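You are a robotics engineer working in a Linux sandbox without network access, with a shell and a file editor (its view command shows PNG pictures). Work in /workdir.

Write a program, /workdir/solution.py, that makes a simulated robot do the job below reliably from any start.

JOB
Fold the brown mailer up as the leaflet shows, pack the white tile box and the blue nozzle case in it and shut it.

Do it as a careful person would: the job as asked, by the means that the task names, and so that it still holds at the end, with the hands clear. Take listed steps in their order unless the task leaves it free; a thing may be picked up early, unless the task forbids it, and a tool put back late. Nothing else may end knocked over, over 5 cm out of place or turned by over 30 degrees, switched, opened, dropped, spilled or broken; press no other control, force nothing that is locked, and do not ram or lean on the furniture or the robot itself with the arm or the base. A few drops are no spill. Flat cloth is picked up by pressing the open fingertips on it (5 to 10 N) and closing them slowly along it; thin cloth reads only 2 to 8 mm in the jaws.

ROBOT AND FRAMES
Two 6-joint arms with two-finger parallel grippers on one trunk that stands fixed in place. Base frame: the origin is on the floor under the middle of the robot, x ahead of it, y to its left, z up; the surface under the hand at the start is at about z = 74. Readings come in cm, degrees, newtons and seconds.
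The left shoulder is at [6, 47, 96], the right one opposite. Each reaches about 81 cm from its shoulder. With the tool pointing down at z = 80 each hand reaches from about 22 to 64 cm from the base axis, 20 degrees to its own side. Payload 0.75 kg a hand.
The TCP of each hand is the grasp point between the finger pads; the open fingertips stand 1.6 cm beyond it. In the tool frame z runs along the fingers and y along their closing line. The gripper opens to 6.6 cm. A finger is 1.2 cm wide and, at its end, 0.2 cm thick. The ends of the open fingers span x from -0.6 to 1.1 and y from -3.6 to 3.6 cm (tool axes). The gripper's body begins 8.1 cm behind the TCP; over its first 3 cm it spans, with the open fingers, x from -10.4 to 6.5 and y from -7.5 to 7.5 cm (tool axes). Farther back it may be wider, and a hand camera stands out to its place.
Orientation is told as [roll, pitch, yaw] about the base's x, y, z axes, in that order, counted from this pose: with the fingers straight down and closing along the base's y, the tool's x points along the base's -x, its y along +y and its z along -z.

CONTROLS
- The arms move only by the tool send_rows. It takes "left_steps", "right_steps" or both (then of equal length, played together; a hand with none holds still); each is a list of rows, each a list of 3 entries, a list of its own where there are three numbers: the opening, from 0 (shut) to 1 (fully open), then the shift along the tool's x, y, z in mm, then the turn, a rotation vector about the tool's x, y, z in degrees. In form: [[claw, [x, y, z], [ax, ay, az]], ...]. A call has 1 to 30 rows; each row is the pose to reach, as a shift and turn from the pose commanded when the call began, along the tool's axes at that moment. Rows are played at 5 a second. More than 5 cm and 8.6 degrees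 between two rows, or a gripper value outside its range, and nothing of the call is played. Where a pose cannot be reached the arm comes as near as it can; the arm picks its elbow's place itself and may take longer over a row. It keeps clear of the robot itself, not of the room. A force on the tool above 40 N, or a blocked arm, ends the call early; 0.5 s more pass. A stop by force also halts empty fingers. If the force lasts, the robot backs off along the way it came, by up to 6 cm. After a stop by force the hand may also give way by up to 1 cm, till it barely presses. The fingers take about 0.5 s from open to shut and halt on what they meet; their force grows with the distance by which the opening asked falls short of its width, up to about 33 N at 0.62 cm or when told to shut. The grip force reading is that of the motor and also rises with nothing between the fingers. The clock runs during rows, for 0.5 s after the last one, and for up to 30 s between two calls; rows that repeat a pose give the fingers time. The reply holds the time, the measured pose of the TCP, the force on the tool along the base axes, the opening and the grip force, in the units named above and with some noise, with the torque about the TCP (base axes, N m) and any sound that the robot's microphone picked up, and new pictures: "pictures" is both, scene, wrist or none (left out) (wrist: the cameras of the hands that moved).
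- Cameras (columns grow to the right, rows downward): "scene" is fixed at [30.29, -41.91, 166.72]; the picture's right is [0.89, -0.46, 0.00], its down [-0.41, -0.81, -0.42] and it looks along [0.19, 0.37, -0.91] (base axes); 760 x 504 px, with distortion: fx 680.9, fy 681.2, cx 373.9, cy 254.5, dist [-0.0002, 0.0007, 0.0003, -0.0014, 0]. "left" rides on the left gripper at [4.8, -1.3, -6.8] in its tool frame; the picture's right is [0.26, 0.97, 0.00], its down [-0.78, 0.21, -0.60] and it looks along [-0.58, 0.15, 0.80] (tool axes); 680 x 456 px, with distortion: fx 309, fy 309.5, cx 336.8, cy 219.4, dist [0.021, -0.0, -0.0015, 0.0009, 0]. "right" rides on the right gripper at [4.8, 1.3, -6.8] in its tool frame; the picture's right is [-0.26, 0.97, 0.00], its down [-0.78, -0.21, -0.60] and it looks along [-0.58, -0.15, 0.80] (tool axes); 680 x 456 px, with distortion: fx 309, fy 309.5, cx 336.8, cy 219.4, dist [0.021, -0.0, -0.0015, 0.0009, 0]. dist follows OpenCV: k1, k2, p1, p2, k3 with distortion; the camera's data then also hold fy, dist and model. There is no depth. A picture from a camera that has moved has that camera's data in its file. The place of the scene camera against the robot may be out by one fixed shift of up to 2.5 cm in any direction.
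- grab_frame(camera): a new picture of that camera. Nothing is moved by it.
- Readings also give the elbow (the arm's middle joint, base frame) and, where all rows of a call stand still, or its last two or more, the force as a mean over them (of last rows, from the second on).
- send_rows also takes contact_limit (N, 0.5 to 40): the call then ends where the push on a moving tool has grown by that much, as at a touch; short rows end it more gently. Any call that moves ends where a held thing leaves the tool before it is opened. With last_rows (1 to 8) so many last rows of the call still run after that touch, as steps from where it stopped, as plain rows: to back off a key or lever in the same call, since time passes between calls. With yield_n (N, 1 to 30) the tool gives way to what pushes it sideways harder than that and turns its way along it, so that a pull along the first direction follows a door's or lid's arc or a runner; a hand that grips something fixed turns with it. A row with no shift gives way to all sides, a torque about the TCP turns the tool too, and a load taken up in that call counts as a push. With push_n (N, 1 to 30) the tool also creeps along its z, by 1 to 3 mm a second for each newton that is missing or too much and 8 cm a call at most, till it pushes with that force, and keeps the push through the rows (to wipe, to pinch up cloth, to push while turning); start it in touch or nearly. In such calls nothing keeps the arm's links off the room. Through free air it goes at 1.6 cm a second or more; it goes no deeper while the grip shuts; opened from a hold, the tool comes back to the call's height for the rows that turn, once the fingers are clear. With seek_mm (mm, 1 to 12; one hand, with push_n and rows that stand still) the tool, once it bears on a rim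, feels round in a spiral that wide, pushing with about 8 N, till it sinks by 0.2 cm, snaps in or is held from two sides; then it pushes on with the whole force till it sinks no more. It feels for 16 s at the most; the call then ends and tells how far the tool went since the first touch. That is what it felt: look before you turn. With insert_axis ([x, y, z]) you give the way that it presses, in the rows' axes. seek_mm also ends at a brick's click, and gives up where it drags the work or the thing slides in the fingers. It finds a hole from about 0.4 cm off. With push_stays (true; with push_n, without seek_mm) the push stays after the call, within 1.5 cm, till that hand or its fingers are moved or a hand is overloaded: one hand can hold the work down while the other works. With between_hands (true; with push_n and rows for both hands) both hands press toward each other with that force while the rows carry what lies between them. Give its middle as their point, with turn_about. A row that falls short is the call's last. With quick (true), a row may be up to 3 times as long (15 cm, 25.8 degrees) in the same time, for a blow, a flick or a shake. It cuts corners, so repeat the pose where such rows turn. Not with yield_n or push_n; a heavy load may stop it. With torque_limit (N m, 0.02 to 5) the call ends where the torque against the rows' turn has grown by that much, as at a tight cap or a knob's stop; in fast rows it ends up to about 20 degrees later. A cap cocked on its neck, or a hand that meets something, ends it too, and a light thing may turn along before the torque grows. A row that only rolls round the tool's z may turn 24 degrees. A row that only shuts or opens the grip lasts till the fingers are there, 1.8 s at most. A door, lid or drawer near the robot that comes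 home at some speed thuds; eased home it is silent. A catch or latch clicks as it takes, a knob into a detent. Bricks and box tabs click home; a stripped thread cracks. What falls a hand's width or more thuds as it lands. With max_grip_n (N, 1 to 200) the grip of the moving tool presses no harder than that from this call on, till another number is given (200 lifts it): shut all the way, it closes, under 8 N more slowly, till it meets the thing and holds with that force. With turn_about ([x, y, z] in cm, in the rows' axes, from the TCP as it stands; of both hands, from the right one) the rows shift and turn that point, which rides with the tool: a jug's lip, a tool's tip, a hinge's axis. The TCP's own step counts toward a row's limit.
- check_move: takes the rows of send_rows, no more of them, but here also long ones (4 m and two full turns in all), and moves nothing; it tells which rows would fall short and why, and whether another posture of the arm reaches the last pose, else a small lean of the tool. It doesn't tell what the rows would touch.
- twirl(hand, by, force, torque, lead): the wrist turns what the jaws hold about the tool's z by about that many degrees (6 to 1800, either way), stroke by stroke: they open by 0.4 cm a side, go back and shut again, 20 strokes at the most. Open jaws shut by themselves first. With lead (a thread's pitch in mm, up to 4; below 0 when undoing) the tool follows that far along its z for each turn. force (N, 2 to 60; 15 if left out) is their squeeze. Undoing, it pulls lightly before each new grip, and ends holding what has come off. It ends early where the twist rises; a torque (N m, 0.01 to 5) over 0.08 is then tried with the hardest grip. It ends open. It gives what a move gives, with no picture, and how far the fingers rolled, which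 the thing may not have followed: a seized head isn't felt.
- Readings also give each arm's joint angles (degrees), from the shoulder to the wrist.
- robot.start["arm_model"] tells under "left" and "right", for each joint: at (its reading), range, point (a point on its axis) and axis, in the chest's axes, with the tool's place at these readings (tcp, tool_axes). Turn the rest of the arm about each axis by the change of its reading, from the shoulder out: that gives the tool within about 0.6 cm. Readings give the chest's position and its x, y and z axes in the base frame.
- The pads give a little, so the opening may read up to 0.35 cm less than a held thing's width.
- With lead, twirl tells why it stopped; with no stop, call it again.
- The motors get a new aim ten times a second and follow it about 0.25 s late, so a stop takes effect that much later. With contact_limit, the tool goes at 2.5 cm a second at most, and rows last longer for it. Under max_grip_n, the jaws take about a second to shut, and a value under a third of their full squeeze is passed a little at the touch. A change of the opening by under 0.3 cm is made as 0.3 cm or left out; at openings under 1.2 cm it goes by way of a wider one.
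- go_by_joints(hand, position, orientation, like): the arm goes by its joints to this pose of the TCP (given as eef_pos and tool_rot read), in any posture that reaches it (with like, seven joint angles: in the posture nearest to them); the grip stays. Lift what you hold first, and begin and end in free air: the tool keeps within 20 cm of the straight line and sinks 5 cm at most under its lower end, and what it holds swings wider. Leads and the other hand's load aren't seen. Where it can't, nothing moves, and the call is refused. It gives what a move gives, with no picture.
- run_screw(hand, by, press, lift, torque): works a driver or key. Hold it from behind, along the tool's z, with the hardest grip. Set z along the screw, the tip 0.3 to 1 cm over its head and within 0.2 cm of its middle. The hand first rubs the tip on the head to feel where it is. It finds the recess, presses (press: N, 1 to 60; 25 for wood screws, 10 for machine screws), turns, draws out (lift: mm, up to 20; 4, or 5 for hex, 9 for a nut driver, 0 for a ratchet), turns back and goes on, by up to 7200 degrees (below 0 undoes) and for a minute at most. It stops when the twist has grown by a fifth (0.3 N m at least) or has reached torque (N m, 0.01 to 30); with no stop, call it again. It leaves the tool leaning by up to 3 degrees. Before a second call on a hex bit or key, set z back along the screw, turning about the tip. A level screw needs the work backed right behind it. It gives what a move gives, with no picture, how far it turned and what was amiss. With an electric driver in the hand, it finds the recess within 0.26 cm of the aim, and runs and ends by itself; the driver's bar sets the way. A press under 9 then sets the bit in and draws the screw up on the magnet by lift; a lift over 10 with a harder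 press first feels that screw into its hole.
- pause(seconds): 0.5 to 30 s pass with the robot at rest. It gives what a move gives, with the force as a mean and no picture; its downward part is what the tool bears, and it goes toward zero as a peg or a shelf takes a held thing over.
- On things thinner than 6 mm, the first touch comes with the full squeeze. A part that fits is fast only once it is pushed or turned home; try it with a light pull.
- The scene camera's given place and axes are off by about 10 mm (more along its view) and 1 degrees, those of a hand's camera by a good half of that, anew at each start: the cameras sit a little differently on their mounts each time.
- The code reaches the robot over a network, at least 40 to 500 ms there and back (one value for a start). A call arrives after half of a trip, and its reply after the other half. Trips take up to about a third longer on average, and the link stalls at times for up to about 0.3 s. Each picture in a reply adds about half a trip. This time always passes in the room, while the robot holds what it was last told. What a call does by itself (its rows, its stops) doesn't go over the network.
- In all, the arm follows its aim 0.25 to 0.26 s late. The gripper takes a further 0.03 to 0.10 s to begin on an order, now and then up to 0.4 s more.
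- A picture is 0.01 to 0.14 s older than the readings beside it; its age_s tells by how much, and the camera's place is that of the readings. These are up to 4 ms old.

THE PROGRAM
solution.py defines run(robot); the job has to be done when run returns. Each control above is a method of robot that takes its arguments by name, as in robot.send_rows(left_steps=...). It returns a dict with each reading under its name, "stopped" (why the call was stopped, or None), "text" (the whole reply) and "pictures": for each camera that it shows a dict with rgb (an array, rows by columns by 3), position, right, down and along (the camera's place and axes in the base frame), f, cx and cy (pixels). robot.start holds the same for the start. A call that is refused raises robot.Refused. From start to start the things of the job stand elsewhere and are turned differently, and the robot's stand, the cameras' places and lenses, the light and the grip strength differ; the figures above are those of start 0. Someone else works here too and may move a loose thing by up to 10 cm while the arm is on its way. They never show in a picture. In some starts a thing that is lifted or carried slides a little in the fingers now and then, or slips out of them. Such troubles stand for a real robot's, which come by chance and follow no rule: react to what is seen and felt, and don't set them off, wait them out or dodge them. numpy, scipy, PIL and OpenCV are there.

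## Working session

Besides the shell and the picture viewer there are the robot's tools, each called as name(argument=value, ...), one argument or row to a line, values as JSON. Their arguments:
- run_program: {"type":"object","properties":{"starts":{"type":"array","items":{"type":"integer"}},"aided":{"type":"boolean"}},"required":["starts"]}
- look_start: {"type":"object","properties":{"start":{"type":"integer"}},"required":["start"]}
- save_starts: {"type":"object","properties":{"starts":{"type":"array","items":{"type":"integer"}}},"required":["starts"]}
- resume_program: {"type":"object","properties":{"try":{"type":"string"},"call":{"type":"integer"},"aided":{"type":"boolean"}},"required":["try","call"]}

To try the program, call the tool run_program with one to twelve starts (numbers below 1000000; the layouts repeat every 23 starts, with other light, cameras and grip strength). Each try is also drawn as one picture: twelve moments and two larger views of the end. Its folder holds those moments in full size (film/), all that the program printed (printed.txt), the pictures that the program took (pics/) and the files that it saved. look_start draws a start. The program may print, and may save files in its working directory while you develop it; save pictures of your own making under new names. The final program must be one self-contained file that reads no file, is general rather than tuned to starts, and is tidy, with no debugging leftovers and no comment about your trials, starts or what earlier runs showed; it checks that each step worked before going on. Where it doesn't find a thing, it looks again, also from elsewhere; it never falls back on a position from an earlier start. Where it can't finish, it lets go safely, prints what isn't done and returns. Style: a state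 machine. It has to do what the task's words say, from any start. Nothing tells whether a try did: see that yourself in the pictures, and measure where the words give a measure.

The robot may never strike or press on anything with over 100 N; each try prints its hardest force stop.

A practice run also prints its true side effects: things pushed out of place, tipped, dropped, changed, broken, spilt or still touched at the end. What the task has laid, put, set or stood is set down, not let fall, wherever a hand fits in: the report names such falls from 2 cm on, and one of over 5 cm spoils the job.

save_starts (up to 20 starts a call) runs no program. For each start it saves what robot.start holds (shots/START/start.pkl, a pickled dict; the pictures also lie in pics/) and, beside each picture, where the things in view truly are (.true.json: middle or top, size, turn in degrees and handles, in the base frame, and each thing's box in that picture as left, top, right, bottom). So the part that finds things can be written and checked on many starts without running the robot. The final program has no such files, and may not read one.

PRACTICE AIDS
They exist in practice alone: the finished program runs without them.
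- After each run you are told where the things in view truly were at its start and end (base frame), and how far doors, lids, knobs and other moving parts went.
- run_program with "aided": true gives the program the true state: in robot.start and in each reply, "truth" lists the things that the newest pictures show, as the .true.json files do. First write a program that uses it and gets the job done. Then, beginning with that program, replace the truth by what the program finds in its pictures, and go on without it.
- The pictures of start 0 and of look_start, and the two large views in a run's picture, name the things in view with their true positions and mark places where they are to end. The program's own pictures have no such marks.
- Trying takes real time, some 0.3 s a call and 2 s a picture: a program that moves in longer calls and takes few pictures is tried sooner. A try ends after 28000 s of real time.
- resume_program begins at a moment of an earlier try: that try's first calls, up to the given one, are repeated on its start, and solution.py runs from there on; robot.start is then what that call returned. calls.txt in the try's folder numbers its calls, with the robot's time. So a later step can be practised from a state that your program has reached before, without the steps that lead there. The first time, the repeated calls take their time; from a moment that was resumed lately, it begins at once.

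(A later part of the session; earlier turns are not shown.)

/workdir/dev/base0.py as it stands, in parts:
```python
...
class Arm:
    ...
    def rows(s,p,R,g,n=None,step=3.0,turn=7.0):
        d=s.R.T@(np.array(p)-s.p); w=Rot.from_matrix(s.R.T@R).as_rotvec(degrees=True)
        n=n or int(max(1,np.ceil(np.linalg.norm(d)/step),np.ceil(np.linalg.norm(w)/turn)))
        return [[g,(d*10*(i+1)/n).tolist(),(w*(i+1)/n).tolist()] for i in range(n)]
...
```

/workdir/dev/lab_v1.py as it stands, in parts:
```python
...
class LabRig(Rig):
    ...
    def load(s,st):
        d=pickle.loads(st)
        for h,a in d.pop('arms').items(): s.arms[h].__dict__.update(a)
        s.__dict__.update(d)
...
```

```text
The mailer is folded, packed and shut.

start 103: the program ran to its end; ended at 701 s after 462 calls; force stops 0; side effects: none; picture: runs/068_start103/film.png
truly, at the start (base frame, cm): brown mailer middle [32.0, 5.1, 74.1], turned -94.0 degrees; white tile box middle [40.5, 28.8, 74.8], turned -66.0 degrees; brown mailer inside top [32.4, 5.0, 74.3], turned -94.0 degrees; blue nozzle case middle [42.2, -24.0, 74.9], turned -121.0 degrees; brown mailer right inner wall middle [30.8, -13.0, 74.1], turned to -0.0 degrees (shut 90.0, open 0.0); brown mailer right back ear middle [38.9, -5.4, 74.1], turned to 0.0 degrees (shut 90.0, open 0.0); brown mailer right wall top middle [31.0, -9.7, 74.1], turned to -0.0 degrees (shut 90.0, open 0.0); brown mailer right lid wing middle [46.5, -5.3, 74.1], turned to 0.0 degrees (shut 90.0, open 0.0); brown mailer right outer wall middle [31.2, -6.3, 74.1], turned to -0.0 degrees (shut 90.0, open 0.0); brown mailer right front ear middle [23.8, -4.4, 74.1], turned to -0.0 degrees (shut 90.0, open 0.0); brown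 mailer back wall middle [39.7, 4.6, 74.1], turned to -0.0 degrees (shut 90.0, open 0.0); brown mailer lid middle [47.2, 4.0, 74.1], turned to -0.0 degrees (shut 90.0, open 0.0); brown mailer left outer wall middle [32.8, 16.4, 74.1], turned to -0.0 degrees (shut 90.0, open 0.0); brown mailer left wall top middle [33.0, 19.8, 74.1], turned to -0.0 degrees (shut 90.0, open 0.0); brown mailer left front ear middle [25.1, 15.6, 74.1], turned to -0.0 degrees (shut 90.0, open 0.0); brown mailer left inner wall middle [33.2, 23.1, 74.1], turned to -0.0 degrees (shut 90.0, open 0.0)
truly, at the end (base frame, cm): brown mailer middle [36.5, 0.3, 74.1], turned -91.0 degrees; brown mailer left wall top middle [36.7, 8.3, 80.3], turned to 90.1 degrees (shut 90.0, open 0.0); brown mailer right wall top middle [36.3, -7.8, 80.3], turned to 85.5 degrees (shut 90.0, open 0.0); brown mailer left outer wall middle [36.7, 8.6, 77.2], turned to 89.5 degrees (shut 90.0, open 0.0); brown mailer right outer wall middle [36.3, -8.1, 77.2], turned to 89.6 degrees (shut 90.0, open 0.0); brown mailer left inner wall middle [36.7, 7.9, 77.3], turned to 89.3 degrees (shut 90.0, open 0.0); brown mailer left lid wing middle [36.8, 7.4, 77.8], turned to 91.8 degrees (shut 90.0, open 0.0); brown mailer right inner wall middle [36.3, -7.4, 77.3], turned to 93.8 degrees (shut 90.0, open 0.0); brown mailer right lid wing middle [36.5, -6.9, 77.8], turned to 90.7 degrees (shut 90.0, open 0.0); brown mailer lid middle [36.5, 0.3, 80.0], turned to 91.5 degrees (shut 90.0, open 0.0); brown mailer front wall middle [31.8, 0.4, 77.2], turned to 89.2 degrees (shut 90.0, open 0.0); brown mailer tuck flap middle [32.1, 0.4, 77.1], turned to 88.1 degrees (shut 90.0, open 0.0); brown mailer back wall middle [41.1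, 0.1, 77.2], turned to 91.3 degrees (shut 90.0, open 0.0)
truly, parts that move: brown mailer right inner wall turns from 90 (shut) to 0 (open) degrees: -0 at the start, -0 to 118.6 on the way, 93.8 at the end; brown mailer right back ear turns from 90 (shut) to 0 (open) degrees: 0 at the start, -22.8 to 172 on the way, 89.4 at the end; brown mailer right wall top turns from 90 (shut) to 0 (open) degrees: -0 at the start, -0 to 99.2 on the way, 85.5 at the end; brown mailer right lid wing turns from 90 (shut) to 0 (open) degrees: 0 at the start, -0.3 to 172 on the way, 90.7 at the end; brown mailer right outer wall turns from 90 (shut) to 0 (open) degrees: -0 at the start, -0 to 90.4 on the way, 89.6 at the end; brown mailer right front ear turns from 90 (shut) to 0 (open) degrees: -0 at the start, -0 to 172 on the way, 89.4 at the end; brown mailer back wall turns from 90 (shut) to 0 (open) degrees: -0 at the start, -0.2 to 145.5 on the way, 91.3 at the end; brown mailer lid turns from 90 (shut) to 0 (open) degrees: -0 at the start, -94.2 to 91.5 on the way, 91.5 at the end
The mailer is folded, packed and shut.

start 104: the program ran to its end; ended at 727 s after 471 calls; force stops 0; side effects: none; picture: runs/068_start104/film.png
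truly, at the start (base frame, cm): brown mailer middle [36.8, -14.6, 74.1], turned -72.0 degrees; white tile box middle [47.7, 12.8, 74.8], turned -108.0 degrees; brown mailer inside top [37.2, -14.5, 74.3], turned -72.0 degrees; blue nozzle case middle [32.8, -51.2, 74.9], turned -64.0 degrees; brown mailer left wall top middle [32.2, -0.5, 74.1], turned to -0.0 degrees (shut 90.0, open 0.0); brown mailer left outer wall middle [33.2, -3.8, 74.1], turned to -0.0 degrees (shut 90.0, open 0.0); brown mailer left inner wall middle [31.2, 2.6, 74.1], turned to -0.0 degrees (shut 90.0, open 0.0); brown mailer left front ear middle [26.5, -7.4, 74.1], turned to -0.0 degrees (shut 90.0, open 0.0); brown mailer left back ear middle [40.8, -2.8, 74.1], turned to 0.0 degrees (shut 90.0, open 0.0); brown mailer front wall middle [29.5, -17.0, 74.1], turned to 0.0 degrees (shut 90.0, open 0.0); brown mailer back wall middle [44.1, -12.2, 74.1], turned to -0.0 degrees (shut 90.0, open 0.0); brown mailer left lid wing middle [48.3, -0.9, 74.1], turned to 0.0 degrees (shut 90.0, open 0.0); brown mailer right inner wall middle [42.4, -31.8, 74.1], turned to -0.0 degrees (shut 90.0, open 0.0); brown mailer right front ear middle [32.7, -26.5, 74.1], turned to -0.0 degrees (shut 90.0, open 0.0); brown mailer right wall top middle [41.4, -28.7, 74.1], turned to -0.0 degrees (shut 90.0, open 0.0); brown mailer lid middle [51.3, -9.9, 74.1], turned to -0.0 degrees (shut 90.0, open 0.0)
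truly, at the end (base frame, cm): brown mailer middle [37.9, 0.4, 74.1], turned -93.0 degrees; brown mailer left wall top middle [38.3, 8.4, 80.3], turned to 80.5 degrees (shut 90.0, open 0.0); brown mailer right wall top middle [37.4, -7.6, 80.3], turned to 84.2 degrees (shut 90.0, open 0.0); brown mailer left outer wall middle [38.3, 8.8, 77.2], turned to 89.6 degrees (shut 90.0, open 0.0); brown mailer left inner wall middle [38.3, 8.0, 77.4], turned to 98.7 degrees (shut 90.0, open 0.0); brown mailer left lid wing middle [38.5, 7.6, 77.8], turned to 90.7 degrees (shut 90.0, open 0.0); brown mailer right outer wall middle [37.4, -7.9, 77.2], turned to 89.6 degrees (shut 90.0, open 0.0); brown mailer right inner wall middle [37.5, -7.2, 77.4], turned to 95.1 degrees (shut 90.0, open 0.0); brown mailer right lid wing middle [37.7, -6.8, 77.8], turned to 90.1 degrees (shut 90.0, open 0.0); brown mailer lid middle [37.9, 0.4, 80.0], turned to 91.5 degrees (shut 90.0, open 0.0); brown mailer front wall middle [33.2, 0.7, 77.2], turned to 89.2 degrees (shut 90.0, open 0.0); brown mailer tuck flap middle [33.5, 0.7, 77.1], turned to 88.1 degrees (shut 90.0, open 0.0); leaflet middle [66.6, -31.7, 87.3], turned -108.0 degrees; brown mailer back wall middle [42.5, 0.2, 77.2], turned to 91.3 degrees (shut 90.0, open 0.0)
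truly, parts that move: brown mailer left wall top turns from 90 (shut) to 0 (open) degrees: -0 at the start, -0 to 100.3 on the way, 80.5 at the end; brown mailer left outer wall turns from 90 (shut) to 0 (open) degrees: -0 at the start, -0 to 90.4 on the way, 89.6 at the end; brown mailer left inner wall turns from 90 (shut) to 0 (open) degrees: -0 at the start, -0 to 112.8 on the way, 98.7 at the end; brown mailer left front ear turns from 90 (shut) to 0 (open) degrees: -0 at the start, -0 to 172 on the way, 89.4 at the end; brown mailer left back ear turns from 90 (shut) to 0 (open) degrees: 0 at the start, -28.6 to 122.6 on the way, 89.4 at the end; brown mailer front wall turns from 90 (shut) to 0 (open) degrees: 0 at the start, 0 to 133 on the way, 89.2 at the end; brown mailer back wall turns from 90 (shut) to 0 (open) degrees: -0 at the start, -0.1 to 147.7 on the way, 91.3 at the end; brown mailer left lid wing turns from 90 (shut) to 0 (open) degrees: 0 at the start, -1.6 to 172 on the way, 90.7 at the end
The mailer is folded, packed and shut.

start 105: the program ran to its end; ended at 848 s after 480 calls; force stops 0; side effects: none; picture: runs/068_start105/film.png
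truly, at the start (base frame, cm): brown mailer middle [35.6, -4.4, 74.1], turned -115.0 degrees; white tile box middle [42.1, 24.3, 74.8], turned -64.0 degrees; brown mailer inside top [36.0, -4.5, 74.3], turned -115.0 degrees; blue nozzle case middle [51.2, -26.1, 74.9], turned -97.0 degrees; brown mailer right back ear middle [38.2, -16.6, 74.1], turned to 0.0 degrees (shut 90.0, open 0.0); brown mailer left front ear middle [33.1, 7.9, 74.1], turned to -0.0 degrees (shut 90.0, open 0.0); brown mailer right wall top middle [29.3, -17.7, 74.1], turned to -0.0 degrees (shut 90.0, open 0.0); brown mailer right inner wall middle [27.9, -20.7, 74.1], turned to -0.0 degrees (shut 90.0, open 0.0); brown mailer right outer wall middle [30.8, -14.7, 74.1], turned to -0.0 degrees (shut 90.0, open 0.0); brown mailer right lid wing middle [45.3, -19.4, 74.1], turned to 0.0 degrees (shut 90.0, open 0.0); brown mailer left wall top middle [42.0, 9.0, 74.1], turned to -0.0 degrees (shut 90.0, open 0.0); brown mailer left inner wall middle [43.4, 12.0, 74.1], turned to -0.0 degrees (shut 90.0, open 0.0); brown mailer left outer wall middle [40.5, 5.9, 74.1], turned to -0.0 degrees (shut 90.0, open 0.0); brown mailer back wall middle [42.6, -7.7, 74.1], turned to -0.0 degrees (shut 90.0, open 0.0); brown mailer right front ear middle [24.5, -10.2, 74.1], turned to -0.0 degrees (shut 90.0, open 0.0); brown mailer front wall middle [28.7, -1.1, 74.1], turned to 0.0 degrees (shut 90.0, open 0.0)
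truly, at the end (base frame, cm): brown mailer middle [36.6, 0.5, 74.1], turned -94.0 degrees; brown mailer left wall top middle [37.2, 8.5, 80.2], turned to 91.3 degrees (shut 90.0, open 0.0); brown mailer right wall top middle [36.1, -7.5, 80.2], turned to 91.5 degrees (shut 90.0, open 0.0); brown mailer left outer wall middle [37.2, 8.9, 77.2], turned to 89.5 degrees (shut 90.0, open 0.0); brown mailer left inner wall middle [37.2, 8.1, 77.3], turned to 88.0 degrees (shut 90.0, open 0.0); brown mailer left lid wing middle [37.3, 7.6, 77.8], turned to 91.5 degrees (shut 90.0, open 0.0); brown mailer right outer wall middle [36.0, -7.8, 77.2], turned to 89.5 degrees (shut 90.0, open 0.0); brown mailer right lid wing middle [36.3, -6.6, 77.8], turned to 90.8 degrees (shut 90.0, open 0.0); brown mailer right inner wall middle [36.1, -7.1, 77.3], turned to 87.8 degrees (shut 90.0, open 0.0); brown mailer lid middle [36.7, 0.5, 80.0], turned to 91.5 degrees (shut 90.0, open 0.0); brown mailer front wall middle [31.9, 0.9, 77.2], turned to 89.2 degrees (shut 90.0, open 0.0); brown mailer tuck flap middle [32.2, 0.8, 77.1], turned to 88.1 degrees (shut 90.0, open 0.0); brown mailer back wall middle [41.2, 0.2, 77.2], turned to 91.3 degrees (shut 90.0, open 0.0)
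truly, parts that move: brown mailer right back ear turns from 90 (shut) to 0 (open) degrees: 0 at the start, -22.1 to 172 on the way, 89.4 at the end; brown mailer left front ear turns from 90 (shut) to 0 (open) degrees: -0 at the start, -0.9 to 172 on the way, 89.4 at the end; brown mailer right wall top turns from 90 (shut) to 0 (open) degrees: -0 at the start, -0.1 to 99.4 on the way, 91.5 at the end; brown mailer right inner wall turns from 90 (shut) to 0 (open) degrees: -0 at the start, -0 to 116 on the way, 87.8 at the end; brown mailer right outer wall turns from 90 (shut) to 0 (open) degrees: -0 at the start, -0 to 90.4 on the way, 89.5 at the end; brown mailer right lid wing turns from 90 (shut) to 0 (open) degrees: 0 at the start, 0 to 172 on the way, 90.8 at the end; brown mailer left wall top turns from 90 (shut) to 0 (open) degrees: -0 at the start, -0 to 99.4 on the way, 91.3 at the end; brown mailer left inner wall turns from 90 (shut) to 0 (open) degrees: -0 at the start, -0 to 115.1 on the way, 88 at the end
The mailer is folded, packed and shut.

start 106: the program ran to its end; ended at 731 s after 473 calls; force stops 0; side effects: none; picture: runs/068_start106/film.png
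truly, at the start (base frame, cm): brown mailer middle [29.6, 4.8, 74.1], turned -65.0 degrees; white tile box middle [32.7, 32.1, 74.8], turned -81.0 degrees; brown mailer inside top [30.0, 5.0, 74.3], turned -65.0 degrees; blue nozzle case middle [43.1, -23.8, 74.9], turned -113.0 degrees; brown mailer left lid wing middle [39.4, 19.7, 74.1], turned to 0.0 degrees (shut 90.0, open 0.0); brown mailer right front ear middle [27.0, -7.5, 74.1], turned to -0.0 degrees (shut 90.0, open 0.0); brown mailer right outer wall middle [34.4, -5.5, 74.1], turned to -0.0 degrees (shut 90.0, open 0.0); brown mailer left back ear middle [32.2, 17.0, 74.1], turned to 0.0 degrees (shut 90.0, open 0.0); brown mailer right wall top middle [35.9, -8.6, 74.1], turned to -0.0 degrees (shut 90.0, open 0.0); brown mailer front wall middle [22.7, 1.5, 74.1], turned to 0.0 degrees (shut 90.0, open 0.0); brown mailer right inner wall middle [37.3, -11.6, 74.1], turned to -0.0 degrees (shut 90.0, open 0.0); brown mailer left inner wall middle [22.0, 21.2, 74.1], turned to -0.0 degrees (shut 90.0, open 0.0); brown mailer left wall top middle [23.4, 18.2, 74.1], turned to -0.0 degrees (shut 90.0, open 0.0); brown mailer right back ear middle [40.7, -1.1, 74.1], turned to 0.0 degrees (shut 90.0, open 0.0); brown mailer left outer wall middle [24.8, 15.1, 74.1], turned to -0.0 degrees (shut 90.0, open 0.0); brown mailer lid middle [43.4, 11.2, 74.1], turned to -0.0 degrees (shut 90.0, open 0.0)
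truly, at the end (base frame, cm): brown mailer middle [37.0, 0.2, 74.1], turned -92.0 degrees; brown mailer left wall top middle [37.4, 8.2, 80.3], turned to 83.3 degrees (shut 90.0, open 0.0); brown mailer right wall top middle [36.7, -7.8, 80.2], turned to 90.7 degrees (shut 90.0, open 0.0); brown mailer left outer wall middle [37.4, 8.5, 77.2], turned to 89.6 degrees (shut 90.0, open 0.0); brown mailer right outer wall middle [36.7, -8.2, 77.2], turned to 89.5 degrees (shut 90.0, open 0.0); brown mailer left inner wall middle [37.4, 7.8, 77.4], turned to 96.0 degrees (shut 90.0, open 0.0); brown mailer left lid wing middle [37.5, 7.3, 77.8], turned to 92.4 degrees (shut 90.0, open 0.0); brown mailer right lid wing middle [36.9, -7.0, 77.8], turned to 90.1 degrees (shut 90.0, open 0.0); brown mailer right inner wall middle [36.7, -7.4, 77.3], turned to 88.6 degrees (shut 90.0, open 0.0); brown mailer lid middle [37.1, 0.2, 80.0], turned to 91.5 degrees (shut 90.0, open 0.0); brown mailer front wall middle [32.3, 0.4, 77.2], turned to 89.2 degrees (shut 90.0, open 0.0); brown mailer tuck flap middle [32.6, 0.4, 77.1], turned to 88.1 degrees (shut 90.0, open 0.0); brown mailer back wall middle [41.6, 0.0, 77.2], turned to 91.2 degrees (shut 90.0, open 0.0)
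truly, parts that move: brown mailer left lid wing turns from 90 (shut) to 0 (open) degrees: 0 at the start, -0.3 to 172 on the way, 92.4 at the end; brown mailer right front ear turns from 90 (shut) to 0 (open) degrees: -0 at the start, -0 to 172 on the way, 89.4 at the end; brown mailer right outer wall turns from 90 (shut) to 0 (open) degrees: -0 at the start, -0 to 90.4 on the way, 89.5 at the end; brown mailer left back ear turns from 90 (shut) to 0 (open) degrees: 0 at the start, -20.2 to 122.8 on the way, 89.4 at the end; brown mailer right wall top turns from 90 (shut) to 0 (open) degrees: -0 at the start, -0.1 to 98.9 on the way, 90.7 at the end; brown mailer front wall turns from 90 (shut) to 0 (open) degrees: 0 at the start, 0 to 132.4 on the way, 89.2 at the end; brown mailer right inner wall turns from 90 (shut) to 0 (open) degrees: -0 at the start, -0 to 118.1 on the way, 88.6 at the end; brown mailer left inner wall turns from 90 (shut) to 0 (open) degrees: -0 at the start, -0 to 116.1 on the way, 96 at the end
The mailer is folded, packed and shut.

start 107: the program ran to its end; ended at 769 s after 497 calls; force stops 0; side effects: none; picture: runs/068_start107/film.png
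truly, at the start (base frame, cm): brown mailer middle [30.4, -5.7, 74.1], turned -150.0 degrees; white tile box middle [59.2, 9.2, 74.8], turned -109.0 degrees; brown mailer inside top [30.6, -6.0, 74.3], turned -150.0 degrees; blue nozzle case middle [31.2, -30.0, 74.9], turned -109.0 degrees; brown mailer tuck flap middle [41.6, -25.1, 74.1], turned to -0.0 degrees (shut 90.0, open 0.0); brown mailer lid middle [38.0, -18.9, 74.1], turned to -0.0 degrees (shut 90.0, open 0.0); brown mailer right lid wing middle [29.8, -23.6, 74.1], turned to 0.0 degrees (shut 90.0, open 0.0); brown mailer left lid wing middle [46.1, -14.2, 74.1], turned to 0.0 degrees (shut 90.0, open 0.0); brown mailer back wall middle [34.3, -12.4, 74.1], turned to -0.0 degrees (shut 90.0, open 0.0); leaflet middle [66.5, -33.0, 87.3], turned -129.0 degrees; brown mailer right back ear middle [25.5, -17.2, 74.1], turned to 0.0 degrees (shut 90.0, open 0.0); brown mailer left back ear middle [42.8, -7.3, 74.1], turned to 0.0 degrees (shut 90.0, open 0.0); brown mailer right outer wall middle [20.5, -11.4, 74.1], turned to -0.0 degrees (shut 90.0, open 0.0); brown mailer left outer wall middle [40.3, 0.0, 74.1], turned to -0.0 degrees (shut 90.0, open 0.0); brown mailer right wall top middle [17.6, -13.1, 74.1], turned to -0.0 degrees (shut 90.0, open 0.0); brown mailer left wall top middle [43.2, 1.7, 74.1], turned to -0.0 degrees (shut 90.0, open 0.0)
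truly, at the end (base frame, cm): brown mailer middle [36.4, -2.2, 74.1], turned -90.0 degrees; brown mailer right wall top middle [36.4, -10.2, 80.2], turned to 93.7 degrees (shut 90.0, open 0.0); brown mailer right outer wall middle [36.4, -10.6, 77.2], turned to 89.6 degrees (shut 90.0, open 0.0); brown mailer right lid wing middle [36.5, -9.4, 77.8], turned to 89.5 degrees (shut 90.0, open 0.0); brown mailer right inner wall middle [36.4, -9.9, 77.2], turned to 85.6 degrees (shut 90.0, open 0.0); brown mailer left wall top middle [36.4, 5.8, 80.3], turned to 89.2 degrees (shut 90.0, open 0.0); brown mailer left outer wall middle [36.4, 6.1, 77.2], turned to 89.5 degrees (shut 90.0, open 0.0); brown mailer left inner wall middle [36.4, 5.4, 77.3], turned to 90.1 degrees (shut 90.0, open 0.0); brown mailer left lid wing middle [36.5, 5.0, 77.8], turned to 89.7 degrees (shut 90.0, open 0.0); brown mailer lid middle [36.4, -2.2, 80.0], turned to 91.5 degrees (shut 90.0, open 0.0); brown mailer front wall middle [31.7, -2.2, 77.2], turned to 89.2 degrees (shut 90.0, open 0.0); brown mailer tuck flap middle [32.0, -2.2, 77.1], turned to 88.1 degrees (shut 90.0, open 0.0); brown mailer back wall middle [40.9, -2.2, 77.2], turned to 91.3 degrees (shut 90.0, open 0.0); leaflet middle [66.5, -33.0, 87.3], turned -129.0 degrees
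truly, parts that move: brown mailer tuck flap turns from 90 (shut) to 0 (open) degrees: -0 at the start, -0 to 118.4 on the way, 88.1 at the end; brown mailer lid turns from 90 (shut) to 0 (open) degrees: -0 at the start, -90.4 to 91.5 on the way, 91.5 at the end; brown mailer right lid wing turns from 90 (shut) to 0 (open) degrees: 0 at the start, -0.8 to 172 on the way, 89.5 at the end; brown mailer left lid wing turns from 90 (shut) to 0 (open) degrees: 0 at the start, -1.6 to 172 on the way, 89.7 at the end; brown mailer back wall turns from 90 (shut) to 0 (open) degrees: -0 at the start, -0.5 to 143.5 on the way, 91.3 at the end; brown mailer right back ear turns from 90 (shut) to 0 (open) degrees: 0 at the start, -17.4 to 172 on the way, 89.4 at the end; brown mailer left back ear turns from 90 (shut) to 0 (open) degrees: 0 at the start, -17.4 to 123.1 on the way, 89.4 at the end; brown mailer right outer wall turns from 90 (shut) to 0 (open) degrees: -0 at the start, -0 to 90.4 on the way, 89.6 at the end
The mailer is folded, packed and shut.

start 108: the program ran to its end; ended at 844 s after 462 calls; force stops 0; side effects: none; picture: runs/068_start108/film.png
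truly, at the start (base frame, cm): brown mailer middle [38.3, -14.0, 74.1], turned -58.0 degrees; white tile box middle [42.7, 9.1, 74.8], turned -92.0 degrees; brown mailer inside top [38.6, -13.7, 74.3], turned -58.0 degrees; blue nozzle case middle [57.6, -40.7, 74.9], turned -106.0 degrees; brown mailer left back ear middle [39.4, -1.5, 74.1], turned to 0.0 degrees (shut 90.0, open 0.0); brown mailer left wall top middle [30.5, -1.4, 74.1], turned to -0.0 degrees (shut 90.0, open 0.0); brown mailer left inner wall middle [28.7, 1.4, 74.1], turned to -0.0 degrees (shut 90.0, open 0.0); brown mailer left outer wall middle [32.3, -4.3, 74.1], turned to -0.0 degrees (shut 90.0, open 0.0); brown mailer left lid wing middle [46.2, 2.0, 74.1], turned to 0.0 degrees (shut 90.0, open 0.0); brown mailer right front ear middle [37.2, -26.4, 74.1], turned to -0.0 degrees (shut 90.0, open 0.0); brown mailer left front ear middle [26.6, -9.4, 74.1], turned to -0.0 degrees (shut 90.0, open 0.0); brown mailer back wall middle [44.8, -9.9, 74.1], turned to -0.0 degrees (shut 90.0, open 0.0); brown mailer right inner wall middle [47.8, -29.3, 74.1], turned to -0.0 degrees (shut 90.0, open 0.0); brown mailer right wall top middle [46.1, -26.5, 74.1], turned to -0.0 degrees (shut 90.0, open 0.0); brown mailer lid middle [51.2, -5.9, 74.1], turned to -0.0 degrees (shut 90.0, open 0.0); brown mailer right outer wall middle [44.3, -23.6, 74.1], turned to -0.0 degrees (shut 90.0, open 0.0)
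truly, at the end (base frame, cm): brown mailer left wall top middle [36.7, 8.7, 80.2], turned to 91.9 degrees (shut 90.0, open 0.0); brown mailer right wall top middle [35.8, -7.4, 80.3], turned to 88.3 degrees (shut 90.0, open 0.0); brown mailer left outer wall middle [36.7, 9.0, 77.2], turned to 89.5 degrees (shut 90.0, open 0.0); brown mailer left lid wing middle [36.8, 7.8, 77.8], turned to 91.5 degrees (shut 90.0, open 0.0); brown mailer left inner wall middle [36.6, 8.3, 77.3], turned to 87.4 degrees (shut 90.0, open 0.0); brown mailer right outer wall middle [35.8, -7.7, 77.2], turned to 89.5 degrees (shut 90.0, open 0.0); brown mailer right inner wall middle [35.9, -7.0, 77.3], turned to 91.1 degrees (shut 90.0, open 0.0); brown mailer right lid wing middle [36.1, -6.5, 77.8], turned to 90.2 degrees (shut 90.0, open 0.0); brown mailer lid middle [36.3, 0.7, 80.0], turned to 91.5 degrees (shut 90.0, open 0.0); brown mailer front wall middle [31.6, 0.9, 77.2], turned to 89.2 degrees (shut 90.0, open 0.0); brown mailer tuck flap middle [31.9, 0.9, 77.1], turned to 88.1 degrees (shut 90.0, open 0.0); brown mailer back wall middle [40.8, 0.4, 77.2], turned to 91.3 degrees (shut 90.0, open 0.0)
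truly, parts that move: brown mailer left back ear turns from 90 (shut) to 0 (open) degrees: 0 at the start, -21.4 to 130.6 on the way, 89.4 at the end; brown mailer left wall top turns from 90 (shut) to 0 (open) degrees: -0 at the start, -0 to 98.4 on the way, 91.9 at the end; brown mailer left inner wall turns from 90 (shut) to 0 (open) degrees: -0 at the start, -0 to 117.7 on the way, 87.4 at the end; brown mailer left outer wall turns from 90 (shut) to 0 (open) degrees: -0 at the start, -0 to 90.5 on the way, 89.5 at the end; brown mailer left lid wing turns from 90 (shut) to 0 (open) degrees: 0 at the start, 0 to 172 on the way, 91.5 at the end; brown mailer right front ear turns from 90 (shut) to 0 (open) degrees: -0 at the start, -0 to 172 on the way, 89.4 at the end; brown mailer left front ear turns from 90 (shut) to 0 (open) degrees: -0 at the start, -0 to 172 on the way, 89.4 at the end; brown mailer back wall turns from 90 (shut) to 0 (open) degrees: -0 at the start, -0 to 145 on the way, 91.3 at the end
The mailer is folded, packed and shut.

start 109: the program ran to its end; ended at 836 s after 486 calls; force stops 0; side effects: none; picture: runs/068_start109/film.png
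truly, at the start (base frame, cm): brown mailer middle [35.8, 5.3, 74.1], turned -79.0 degrees; white tile box middle [29.4, 34.4, 74.8], turned -48.0 degrees; brown mailer inside top [36.2, 5.4, 74.3], turned -79.0 degrees; blue nozzle case middle [42.4, -28.5, 74.9], turned -122.0 degrees; brown mailer left back ear middle [41.4, 16.6, 74.1], turned to 0.0 degrees (shut 90.0, open 0.0); brown mailer left outer wall middle [33.7, 16.5, 74.1], turned to -0.0 degrees (shut 90.0, open 0.0); brown mailer left wall top middle [33.1, 19.9, 74.1], turned to -0.0 degrees (shut 90.0, open 0.0); brown mailer left inner wall middle [32.4, 23.1, 74.1], turned to -0.0 degrees (shut 90.0, open 0.0); brown mailer left lid wing middle [49.0, 17.4, 74.1], turned to 0.0 degrees (shut 90.0, open 0.0); brown mailer left front ear middle [26.5, 13.8, 74.1], turned to -0.0 degrees (shut 90.0, open 0.0); brown mailer back wall middle [43.4, 6.8, 74.1], turned to -0.0 degrees (shut 90.0, open 0.0); brown mailer lid middle [50.8, 8.1, 74.1], turned to -0.0 degrees (shut 90.0, open 0.0); brown mailer front wall middle [28.3, 3.9, 74.1], turned to 0.0 degrees (shut 90.0, open 0.0); brown mailer right front ear middle [30.2, -5.9, 74.1], turned to -0.0 degrees (shut 90.0, open 0.0); brown mailer right outer wall middle [37.9, -5.9, 74.1], turned to -0.0 degrees (shut 90.0, open 0.0); brown mailer right wall top middle [38.5, -9.2, 74.1], turned to -0.0 degrees (shut 90.0, open 0.0)
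truly, at the end (base frame, cm): brown mailer middle [36.4, -0.2, 74.1], turned -94.0 degrees; brown mailer right wall top middle [35.9, -8.2, 80.2], turned to 90.8 degrees (shut 90.0, open 0.0); brown mailer left wall top middle [36.9, 7.8, 80.2], turned to 90.9 degrees (shut 90.0, open 0.0); brown mailer right outer wall middle [35.9, -8.5, 77.2], turned to 89.5 degrees (shut 90.0, open 0.0); brown mailer right lid wing middle [36.1, -7.3, 77.8], turned to 90.2 degrees (shut 90.0, open 0.0); brown mailer right inner wall middle [35.9, -7.8, 77.3], turned to 88.6 degrees (shut 90.0, open 0.0); brown mailer left outer wall middle [37.0, 8.2, 77.2], turned to 89.5 degrees (shut 90.0, open 0.0); brown mailer left inner wall middle [36.9, 7.5, 77.3], turned to 88.4 degrees (shut 90.0, open 0.0); brown mailer left lid wing middle [37.1, 7.0, 77.8], turned to 91.2 degrees (shut 90.0, open 0.0); brown mailer lid middle [36.4, -0.2, 80.0], turned to 91.5 degrees (shut 90.0, open 0.0); brown mailer front wall middle [31.7, 0.2, 77.2], turned to 89.2 degrees (shut 90.0, open 0.0); brown mailer tuck flap middle [32.0, 0.1, 77.1], turned to 88.1 degrees (shut 90.0, open 0.0); brown mailer back wall middle [41.0, -0.5, 77.2], turned to 91.3 degrees (shut 90.0, open 0.0)
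truly, parts that move: brown mailer left back ear turns from 90 (shut) to 0 (open) degrees: 0 at the start, -23.9 to 130.6 on the way, 89.4 at the end; brown mailer left outer wall turns from 90 (shut) to 0 (open) degrees: -0 at the start, -0 to 90.5 on the way, 89.5 at the end; brown mailer left wall top turns from 90 (shut) to 0 (open) degrees: -0 at the start, -0 to 99 on the way, 90.9 at the end; brown mailer left inner wall turns from 90 (shut) to 0 (open) degrees: -0 at the start, -0 to 117.9 on the way, 88.4 at the end; brown mailer left lid wing turns from 90 (shut) to 0 (open) degrees: 0 at the start, 0 to 172 on the way, 91.2 at the end; brown mailer left front ear turns from 90 (shut) to 0 (open) degrees: -0 at the start, -0 to 172 on the way, 89.4 at the end; brown mailer back wall turns from 90 (shut) to 0 (open) degrees: -0 at the start, -0 to 145.9 on the way, 91.3 at the end; brown mailer lid turns from 90 (shut) to 0 (open) degrees: -0 at the start, -94.1 to 91.5 on the way, 91.5 at the end
Could not pack the tile box: a move was cut short (stopped in row 13 (left hand): the held thing left the tool; the commanded pose is now the measured one).
The mailer is folded, packed and shut.

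start 110: the program ran to its end; ended at 713 s after 452 calls; force stops 0; side effects: none; picture: runs/068_start110/film.png
truly, at the start (base frame, cm): brown mailer middle [36.2, -18.1, 74.1], turned -59.0 degrees; white tile box middle [44.5, 7.9, 74.8], turned -55.0 degrees; brown mailer inside top [36.6, -17.9, 74.3], turned -59.0 degrees; blue nozzle case middle [50.0, -40.5, 74.9], turned -64.0 degrees; brown mailer left back ear middle [37.6, -5.6, 74.1], turned to 0.0 degrees (shut 90.0, open 0.0); brown mailer left wall top middle [28.7, -5.3, 74.1], turned to -0.0 degrees (shut 90.0, open 0.0); brown mailer left inner wall middle [27.0, -2.5, 74.1], turned to -0.0 degrees (shut 90.0, open 0.0); brown mailer left outer wall middle [30.4, -8.3, 74.1], turned to -0.0 degrees (shut 90.0, open 0.0); brown mailer left lid wing middle [44.5, -2.3, 74.1], turned to 0.0 degrees (shut 90.0, open 0.0); brown mailer back wall middle [42.9, -14.1, 74.1], turned to -0.0 degrees (shut 90.0, open 0.0); brown mailer left front ear middle [24.6, -13.3, 74.1], turned to -0.0 degrees (shut 90.0, open 0.0); brown mailer lid middle [49.3, -10.3, 74.1], turned to -0.0 degrees (shut 90.0, open 0.0); brown mailer right front ear middle [34.8, -30.5, 74.1], turned to -0.0 degrees (shut 90.0, open 0.0); brown mailer tuck flap middle [55.5, -6.7, 74.1], turned to -0.0 degrees (shut 90.0, open 0.0); brown mailer front wall middle [29.6, -22.0, 74.1], turned to 0.0 degrees (shut 90.0, open 0.0); brown mailer right wall top middle [43.7, -30.8, 74.1], turned to -0.0 degrees (shut 90.0, open 0.0)
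truly, at the end (base frame, cm): brown mailer middle [36.0, -0.3, 74.1], turned -91.0 degrees; brown mailer right wall top middle [35.8, -8.3, 80.2], turned to 94.7 degrees (shut 90.0, open 0.0); brown mailer left wall top middle [36.2, 7.8, 80.3], turned to 85.2 degrees (shut 90.0, open 0.0); brown mailer right outer wall middle [35.8, -8.6, 77.2], turned to 89.6 degrees (shut 90.0, open 0.0); brown mailer right lid wing middle [36.0, -7.5, 77.8], turned to 89.0 degrees (shut 90.0, open 0.0); brown mailer left outer wall middle [36.2, 8.1, 77.2], turned to 89.6 degrees (shut 90.0, open 0.0); brown mailer right inner wall middle [35.8, -7.9, 77.2], turned to 84.6 degrees (shut 90.0, open 0.0); brown mailer left inner wall middle [36.2, 7.4, 77.3], turned to 94.1 degrees (shut 90.0, open 0.0); brown mailer left lid wing middle [36.3, 6.9, 77.8], turned to 91.1 degrees (shut 90.0, open 0.0); brown mailer lid middle [36.0, -0.3, 80.0], turned to 91.5 degrees (shut 90.0, open 0.0); brown mailer front wall middle [31.3, -0.1, 77.2], turned to 89.2 degrees (shut 90.0, open 0.0); brown mailer tuck flap middle [31.6, -0.1, 77.1], turned to 88.1 degrees (shut 90.0, open 0.0); brown mailer back wall middle [40.5, -0.4, 77.2], turned to 91.2 degrees (shut 90.0, open 0.0)
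truly, parts that move: brown mailer left back ear turns from 90 (shut) to 0 (open) degrees: 0 at the start, -16.7 to 120 on the way, 89.4 at the end; brown mailer left wall top turns from 90 (shut) to 0 (open) degrees: -0 at the start, -0 to 98.6 on the way, 85.2 at the end; brown mailer left inner wall turns from 90 (shut) to 0 (open) degrees: -0 at the start, -0 to 117.1 on the way, 94.1 at the end; brown mailer left outer wall turns from 90 (shut) to 0 (open) degrees: -0 at the start, -0 to 90.5 on the way, 89.6 at the end; brown mailer left lid wing turns from 90 (shut) to 0 (open) degrees: 0 at the start, -2.2 to 172 on the way, 91.1 at the end; brown mailer back wall turns from 90 (shut) to 0 (open) degrees: -0 at the start, -0.3 to 143 on the way, 91.2 at the end; brown mailer left front ear turns from 90 (shut) to 0 (open) degrees: -0 at the start, -0 to 172 on the way, 89.4 at the end; brown mailer lid turns from 90 (shut) to 0 (open) degrees: -0 at the start, -90 to 91.5 on the way, 91.5 at the end
The mailer is folded, packed and shut.

start 111: the program ran to its end; ended at 840 s after 481 calls; force stops 0; side effects: none; picture: runs/068_start111/film.png
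truly, at the start (base frame, cm): brown mailer middle [32.6, -13.8, 74.1], turned -78.0 degrees; white tile box middle [37.3, 13.6, 74.8], turned -71.0 degrees; brown mailer inside top [33.0, -13.7, 74.3], turned -78.0 degrees; blue nozzle case middle [41.7, -43.8, 74.9], turned -69.0 degrees; brown mailer right inner wall middle [36.2, -31.5, 74.1], turned to -0.0 degrees (shut 90.0, open 0.0); brown mailer right wall top middle [35.6, -28.3, 74.1], turned to -0.0 degrees (shut 90.0, open 0.0); brown mailer right outer wall middle [34.9, -24.9, 74.1], turned to -0.0 degrees (shut 90.0, open 0.0); brown mailer right front ear middle [27.2, -25.1, 74.1], turned to -0.0 degrees (shut 90.0, open 0.0); brown mailer right back ear middle [42.0, -22.1, 74.1], turned to 0.0 degrees (shut 90.0, open 0.0); brown mailer left inner wall middle [29.0, 3.9, 74.1], turned to -0.0 degrees (shut 90.0, open 0.0); brown mailer left wall top middle [29.7, 0.7, 74.1], turned to -0.0 degrees (shut 90.0, open 0.0); brown mailer left outer wall middle [30.3, -2.6, 74.1], turned to -0.0 degrees (shut 90.0, open 0.0); brown mailer left front ear middle [23.2, -5.5, 74.1], turned to -0.0 degrees (shut 90.0, open 0.0); brown mailer left back ear middle [38.0, -2.5, 74.1], turned to 0.0 degrees (shut 90.0, open 0.0); brown mailer right lid wing middle [49.4, -20.0, 74.1], turned to 0.0 degrees (shut 90.0, open 0.0); brown mailer front wall middle [25.1, -15.3, 74.1], turned to 0.0 degrees (shut 90.0, open 0.0)
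truly, at the end (base frame, cm): brown mailer middle [35.9, -0.9, 74.1], turned -92.0 degrees; brown mailer right wall top middle [35.7, -9.0, 80.2], turned to 94.7 degrees (shut 90.0, open 0.0); brown mailer left wall top middle [36.2, 7.1, 80.3], turned to 87.2 degrees (shut 90.0, open 0.0); brown mailer right outer wall middle [35.7, -9.3, 77.2], turned to 89.6 degrees (shut 90.0, open 0.0); brown mailer right lid wing middle [35.9, -8.1, 77.8], turned to 90.7 degrees (shut 90.0, open 0.0); brown mailer right inner wall middle [35.7, -8.6, 77.2], turned to 84.6 degrees (shut 90.0, open 0.0); brown mailer left outer wall middle [36.2, 7.4, 77.2], turned to 89.5 degrees (shut 90.0, open 0.0); brown mailer left inner wall middle [36.2, 6.7, 77.3], turned to 92.1 degrees (shut 90.0, open 0.0); brown mailer left lid wing middle [36.3, 6.2, 77.8], turned to 91.3 degrees (shut 90.0, open 0.0); brown mailer lid middle [35.9, -0.9, 80.0], turned to 91.5 degrees (shut 90.0, open 0.0); brown mailer front wall middle [31.2, -0.8, 77.2], turned to 89.2 degrees (shut 90.0, open 0.0); brown mailer tuck flap middle [31.5, -0.8, 77.1], turned to 88.1 degrees (shut 90.0, open 0.0); brown mailer back wall middle [40.5, -1.1, 77.2], turned to 91.2 degrees (shut 90.0, open 0.0)
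truly, parts that move: brown mailer right inner wall turns from 90 (shut) to 0 (open) degrees: -0 at the start, -0 to 113.5 on the way, 84.6 at the end; brown mailer right wall top turns from 90 (shut) to 0 (open) degrees: -0 at the start, -0 to 99.6 on the way, 94.7 at the end; brown mailer right outer wall turns from 90 (shut) to 0 (open) degrees: -0 at the start, -0 to 90.4 on the way, 89.6 at the end; brown mailer right front ear turns from 90 (shut) to 0 (open) degrees: -0 at the start, -0 to 172 on the way, 89.4 at the end; brown mailer right back ear turns from 90 (shut) to 0 (open) degrees: 0 at the start, -22.7 to 172 on the way, 89.4 at the end; brown mailer left inner wall turns from 90 (shut) to 0 (open) degrees: -0 at the start, -0 to 119 on the way, 92.1 at the end; brown mailer left wall top turns from 90 (shut) to 0 (open) degrees: -0 at the start, -0 to 99.4 on the way, 87.2 at the end; brown mailer left outer wall turns from 90 (shut) to 0 (open) degrees: -0 at the start, -0 to 90.5 on the way, 89.5 at the end
Could not pack the tile box: a move was cut short (stopped in row 5 (left hand): the held thing left the tool; the commanded pose is now the measured one).
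The mailer is folded, packed and shut.
```

View /workdir/runs/068_start109/film.png

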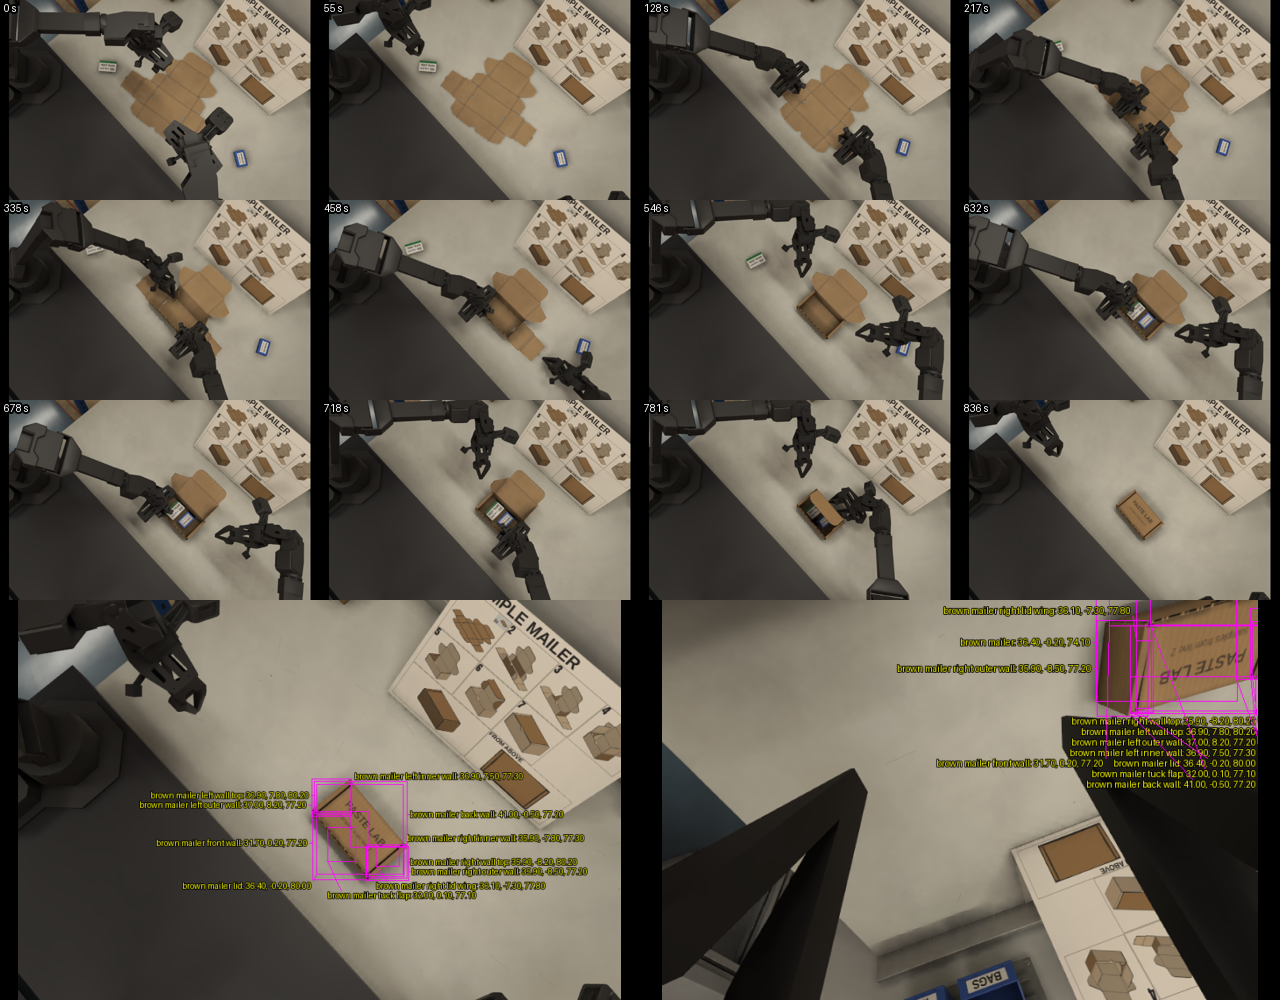

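```bash
cd /workdir; ls runs/068_start109 runs/068_start109/film; ls runs/068_start109/pics | grep png | tail -32 | tr '\n' ' '; grep -n -i 'left the tool\|stop' runs/068_start109/calls.txt runs/068_start111/calls.txt | cut -c1-220 | head; sed -n '1,3p' runs/068_start109/calls.txt | cut -c1-200
```

```text
runs/068_start109:
calls.txt
film
film.png
pics
printed.txt
solution.py

runs/068_start109/film:
00_0s.png
01_55s.png
02_128s.png
03_217s.png
04_335s.png
05_458s.png
06_546s.png
07_632s.png
08_678s.png
09_718s.png
10_781s.png
11_836s.png
392_right.png 396_right.png 400_scene.png 401_left.png 403_scene.png 404_left.png 405_right.png 415_scene.png 416_right.png 417_right.png 419_scene.png 424_scene.png 425_right.png 433_scene.png 434_right.png 442_scene.png 443_right.png 445_scene.png 452_scene.png 453_left.png 461_scene.png 462_left.png 470_scene.png 471_left.png 480_scene.png 481_right.png 483_scene.png 490_scene.png 491_left.png 519_scene.png 520_left.png 521_right.png 1 2.1 s send_rows
2 2.4 s grab_frame
3 5.5 s send_rows
```

```bash
cd /workdir; cat > dev/proof.py <<'EOF'
import sys,glob,cv2,json,os,numpy as np
run=sys.argv[1]; rows=[]
def crop(f,p,r):
    im=cv2.imread(f); c=json.load(open(f[:-3]+'json')); d=np.array(p)-c['position']
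    z=d@c['along']; u=int(c['cx']+c['f']*(d@c['right'])/z); v=int(c['cy']+c['f']*(d@c['down'])/z); h=int(c['f']*r/z)
    im=cv2.copyMakeBorder(im,400,400,400,400,0); return cv2.resize(im[v+400-h:v+400+h,u+400-h:u+400+h],(170,170),interpolation=cv2.INTER_CUBIC)
for d in sorted(glob.glob(f'/workdir/runs/{run}_*')):
    P=sorted(glob.glob(d+'/pics/*.png')); sc=[f for f in P if 'scene' in f]
    L=[f for f in P if 'left' in f]; R=[f for f in P if 'right' in f]
    m=[36.5,0,77]
    row=np.hstack([crop(sc[-5],m,11),crop(sc[-1],m,11),crop(L[-1],m,12),crop(R[-1],m,12)])
    cv2.putText(row,d.split('start')[1],(2,14),0,.5,(0,255,255),1); rows.append(row)
while len(rows)%2: rows.append(0*rows[0])
cv2.imwrite('/tmp/a.png',np.vstack([np.hstack(rows[i:i+2]) for i in range(0,len(rows),2)]))
EOF
python3 dev/proof.py 068
```

```text
(no output)
```

View /tmp/a.png

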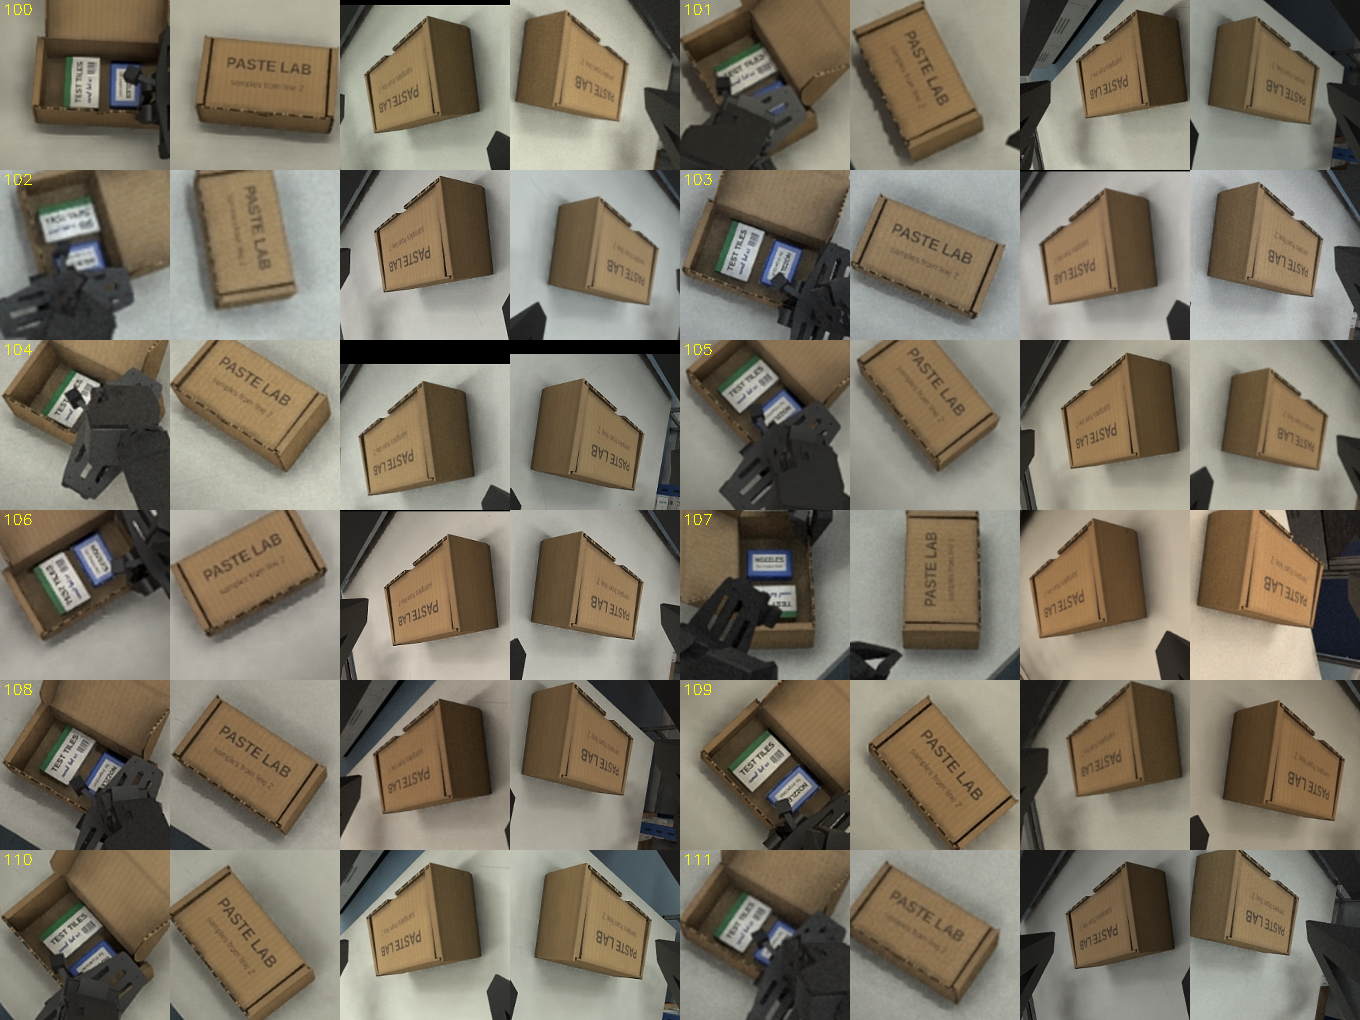

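```bash
cd /workdir; python3 - <<'EOF'
import glob,cv2,numpy as np
o=[]
for n in (104,101):
    L=sorted(glob.glob(f'/workdir/runs/068_start{n}/pics/*left.png')); o.append(cv2.imread(L[-3]))
cv2.imwrite('/tmp/a.png',np.hstack(o))
EOF
```

```text
(no output)
```

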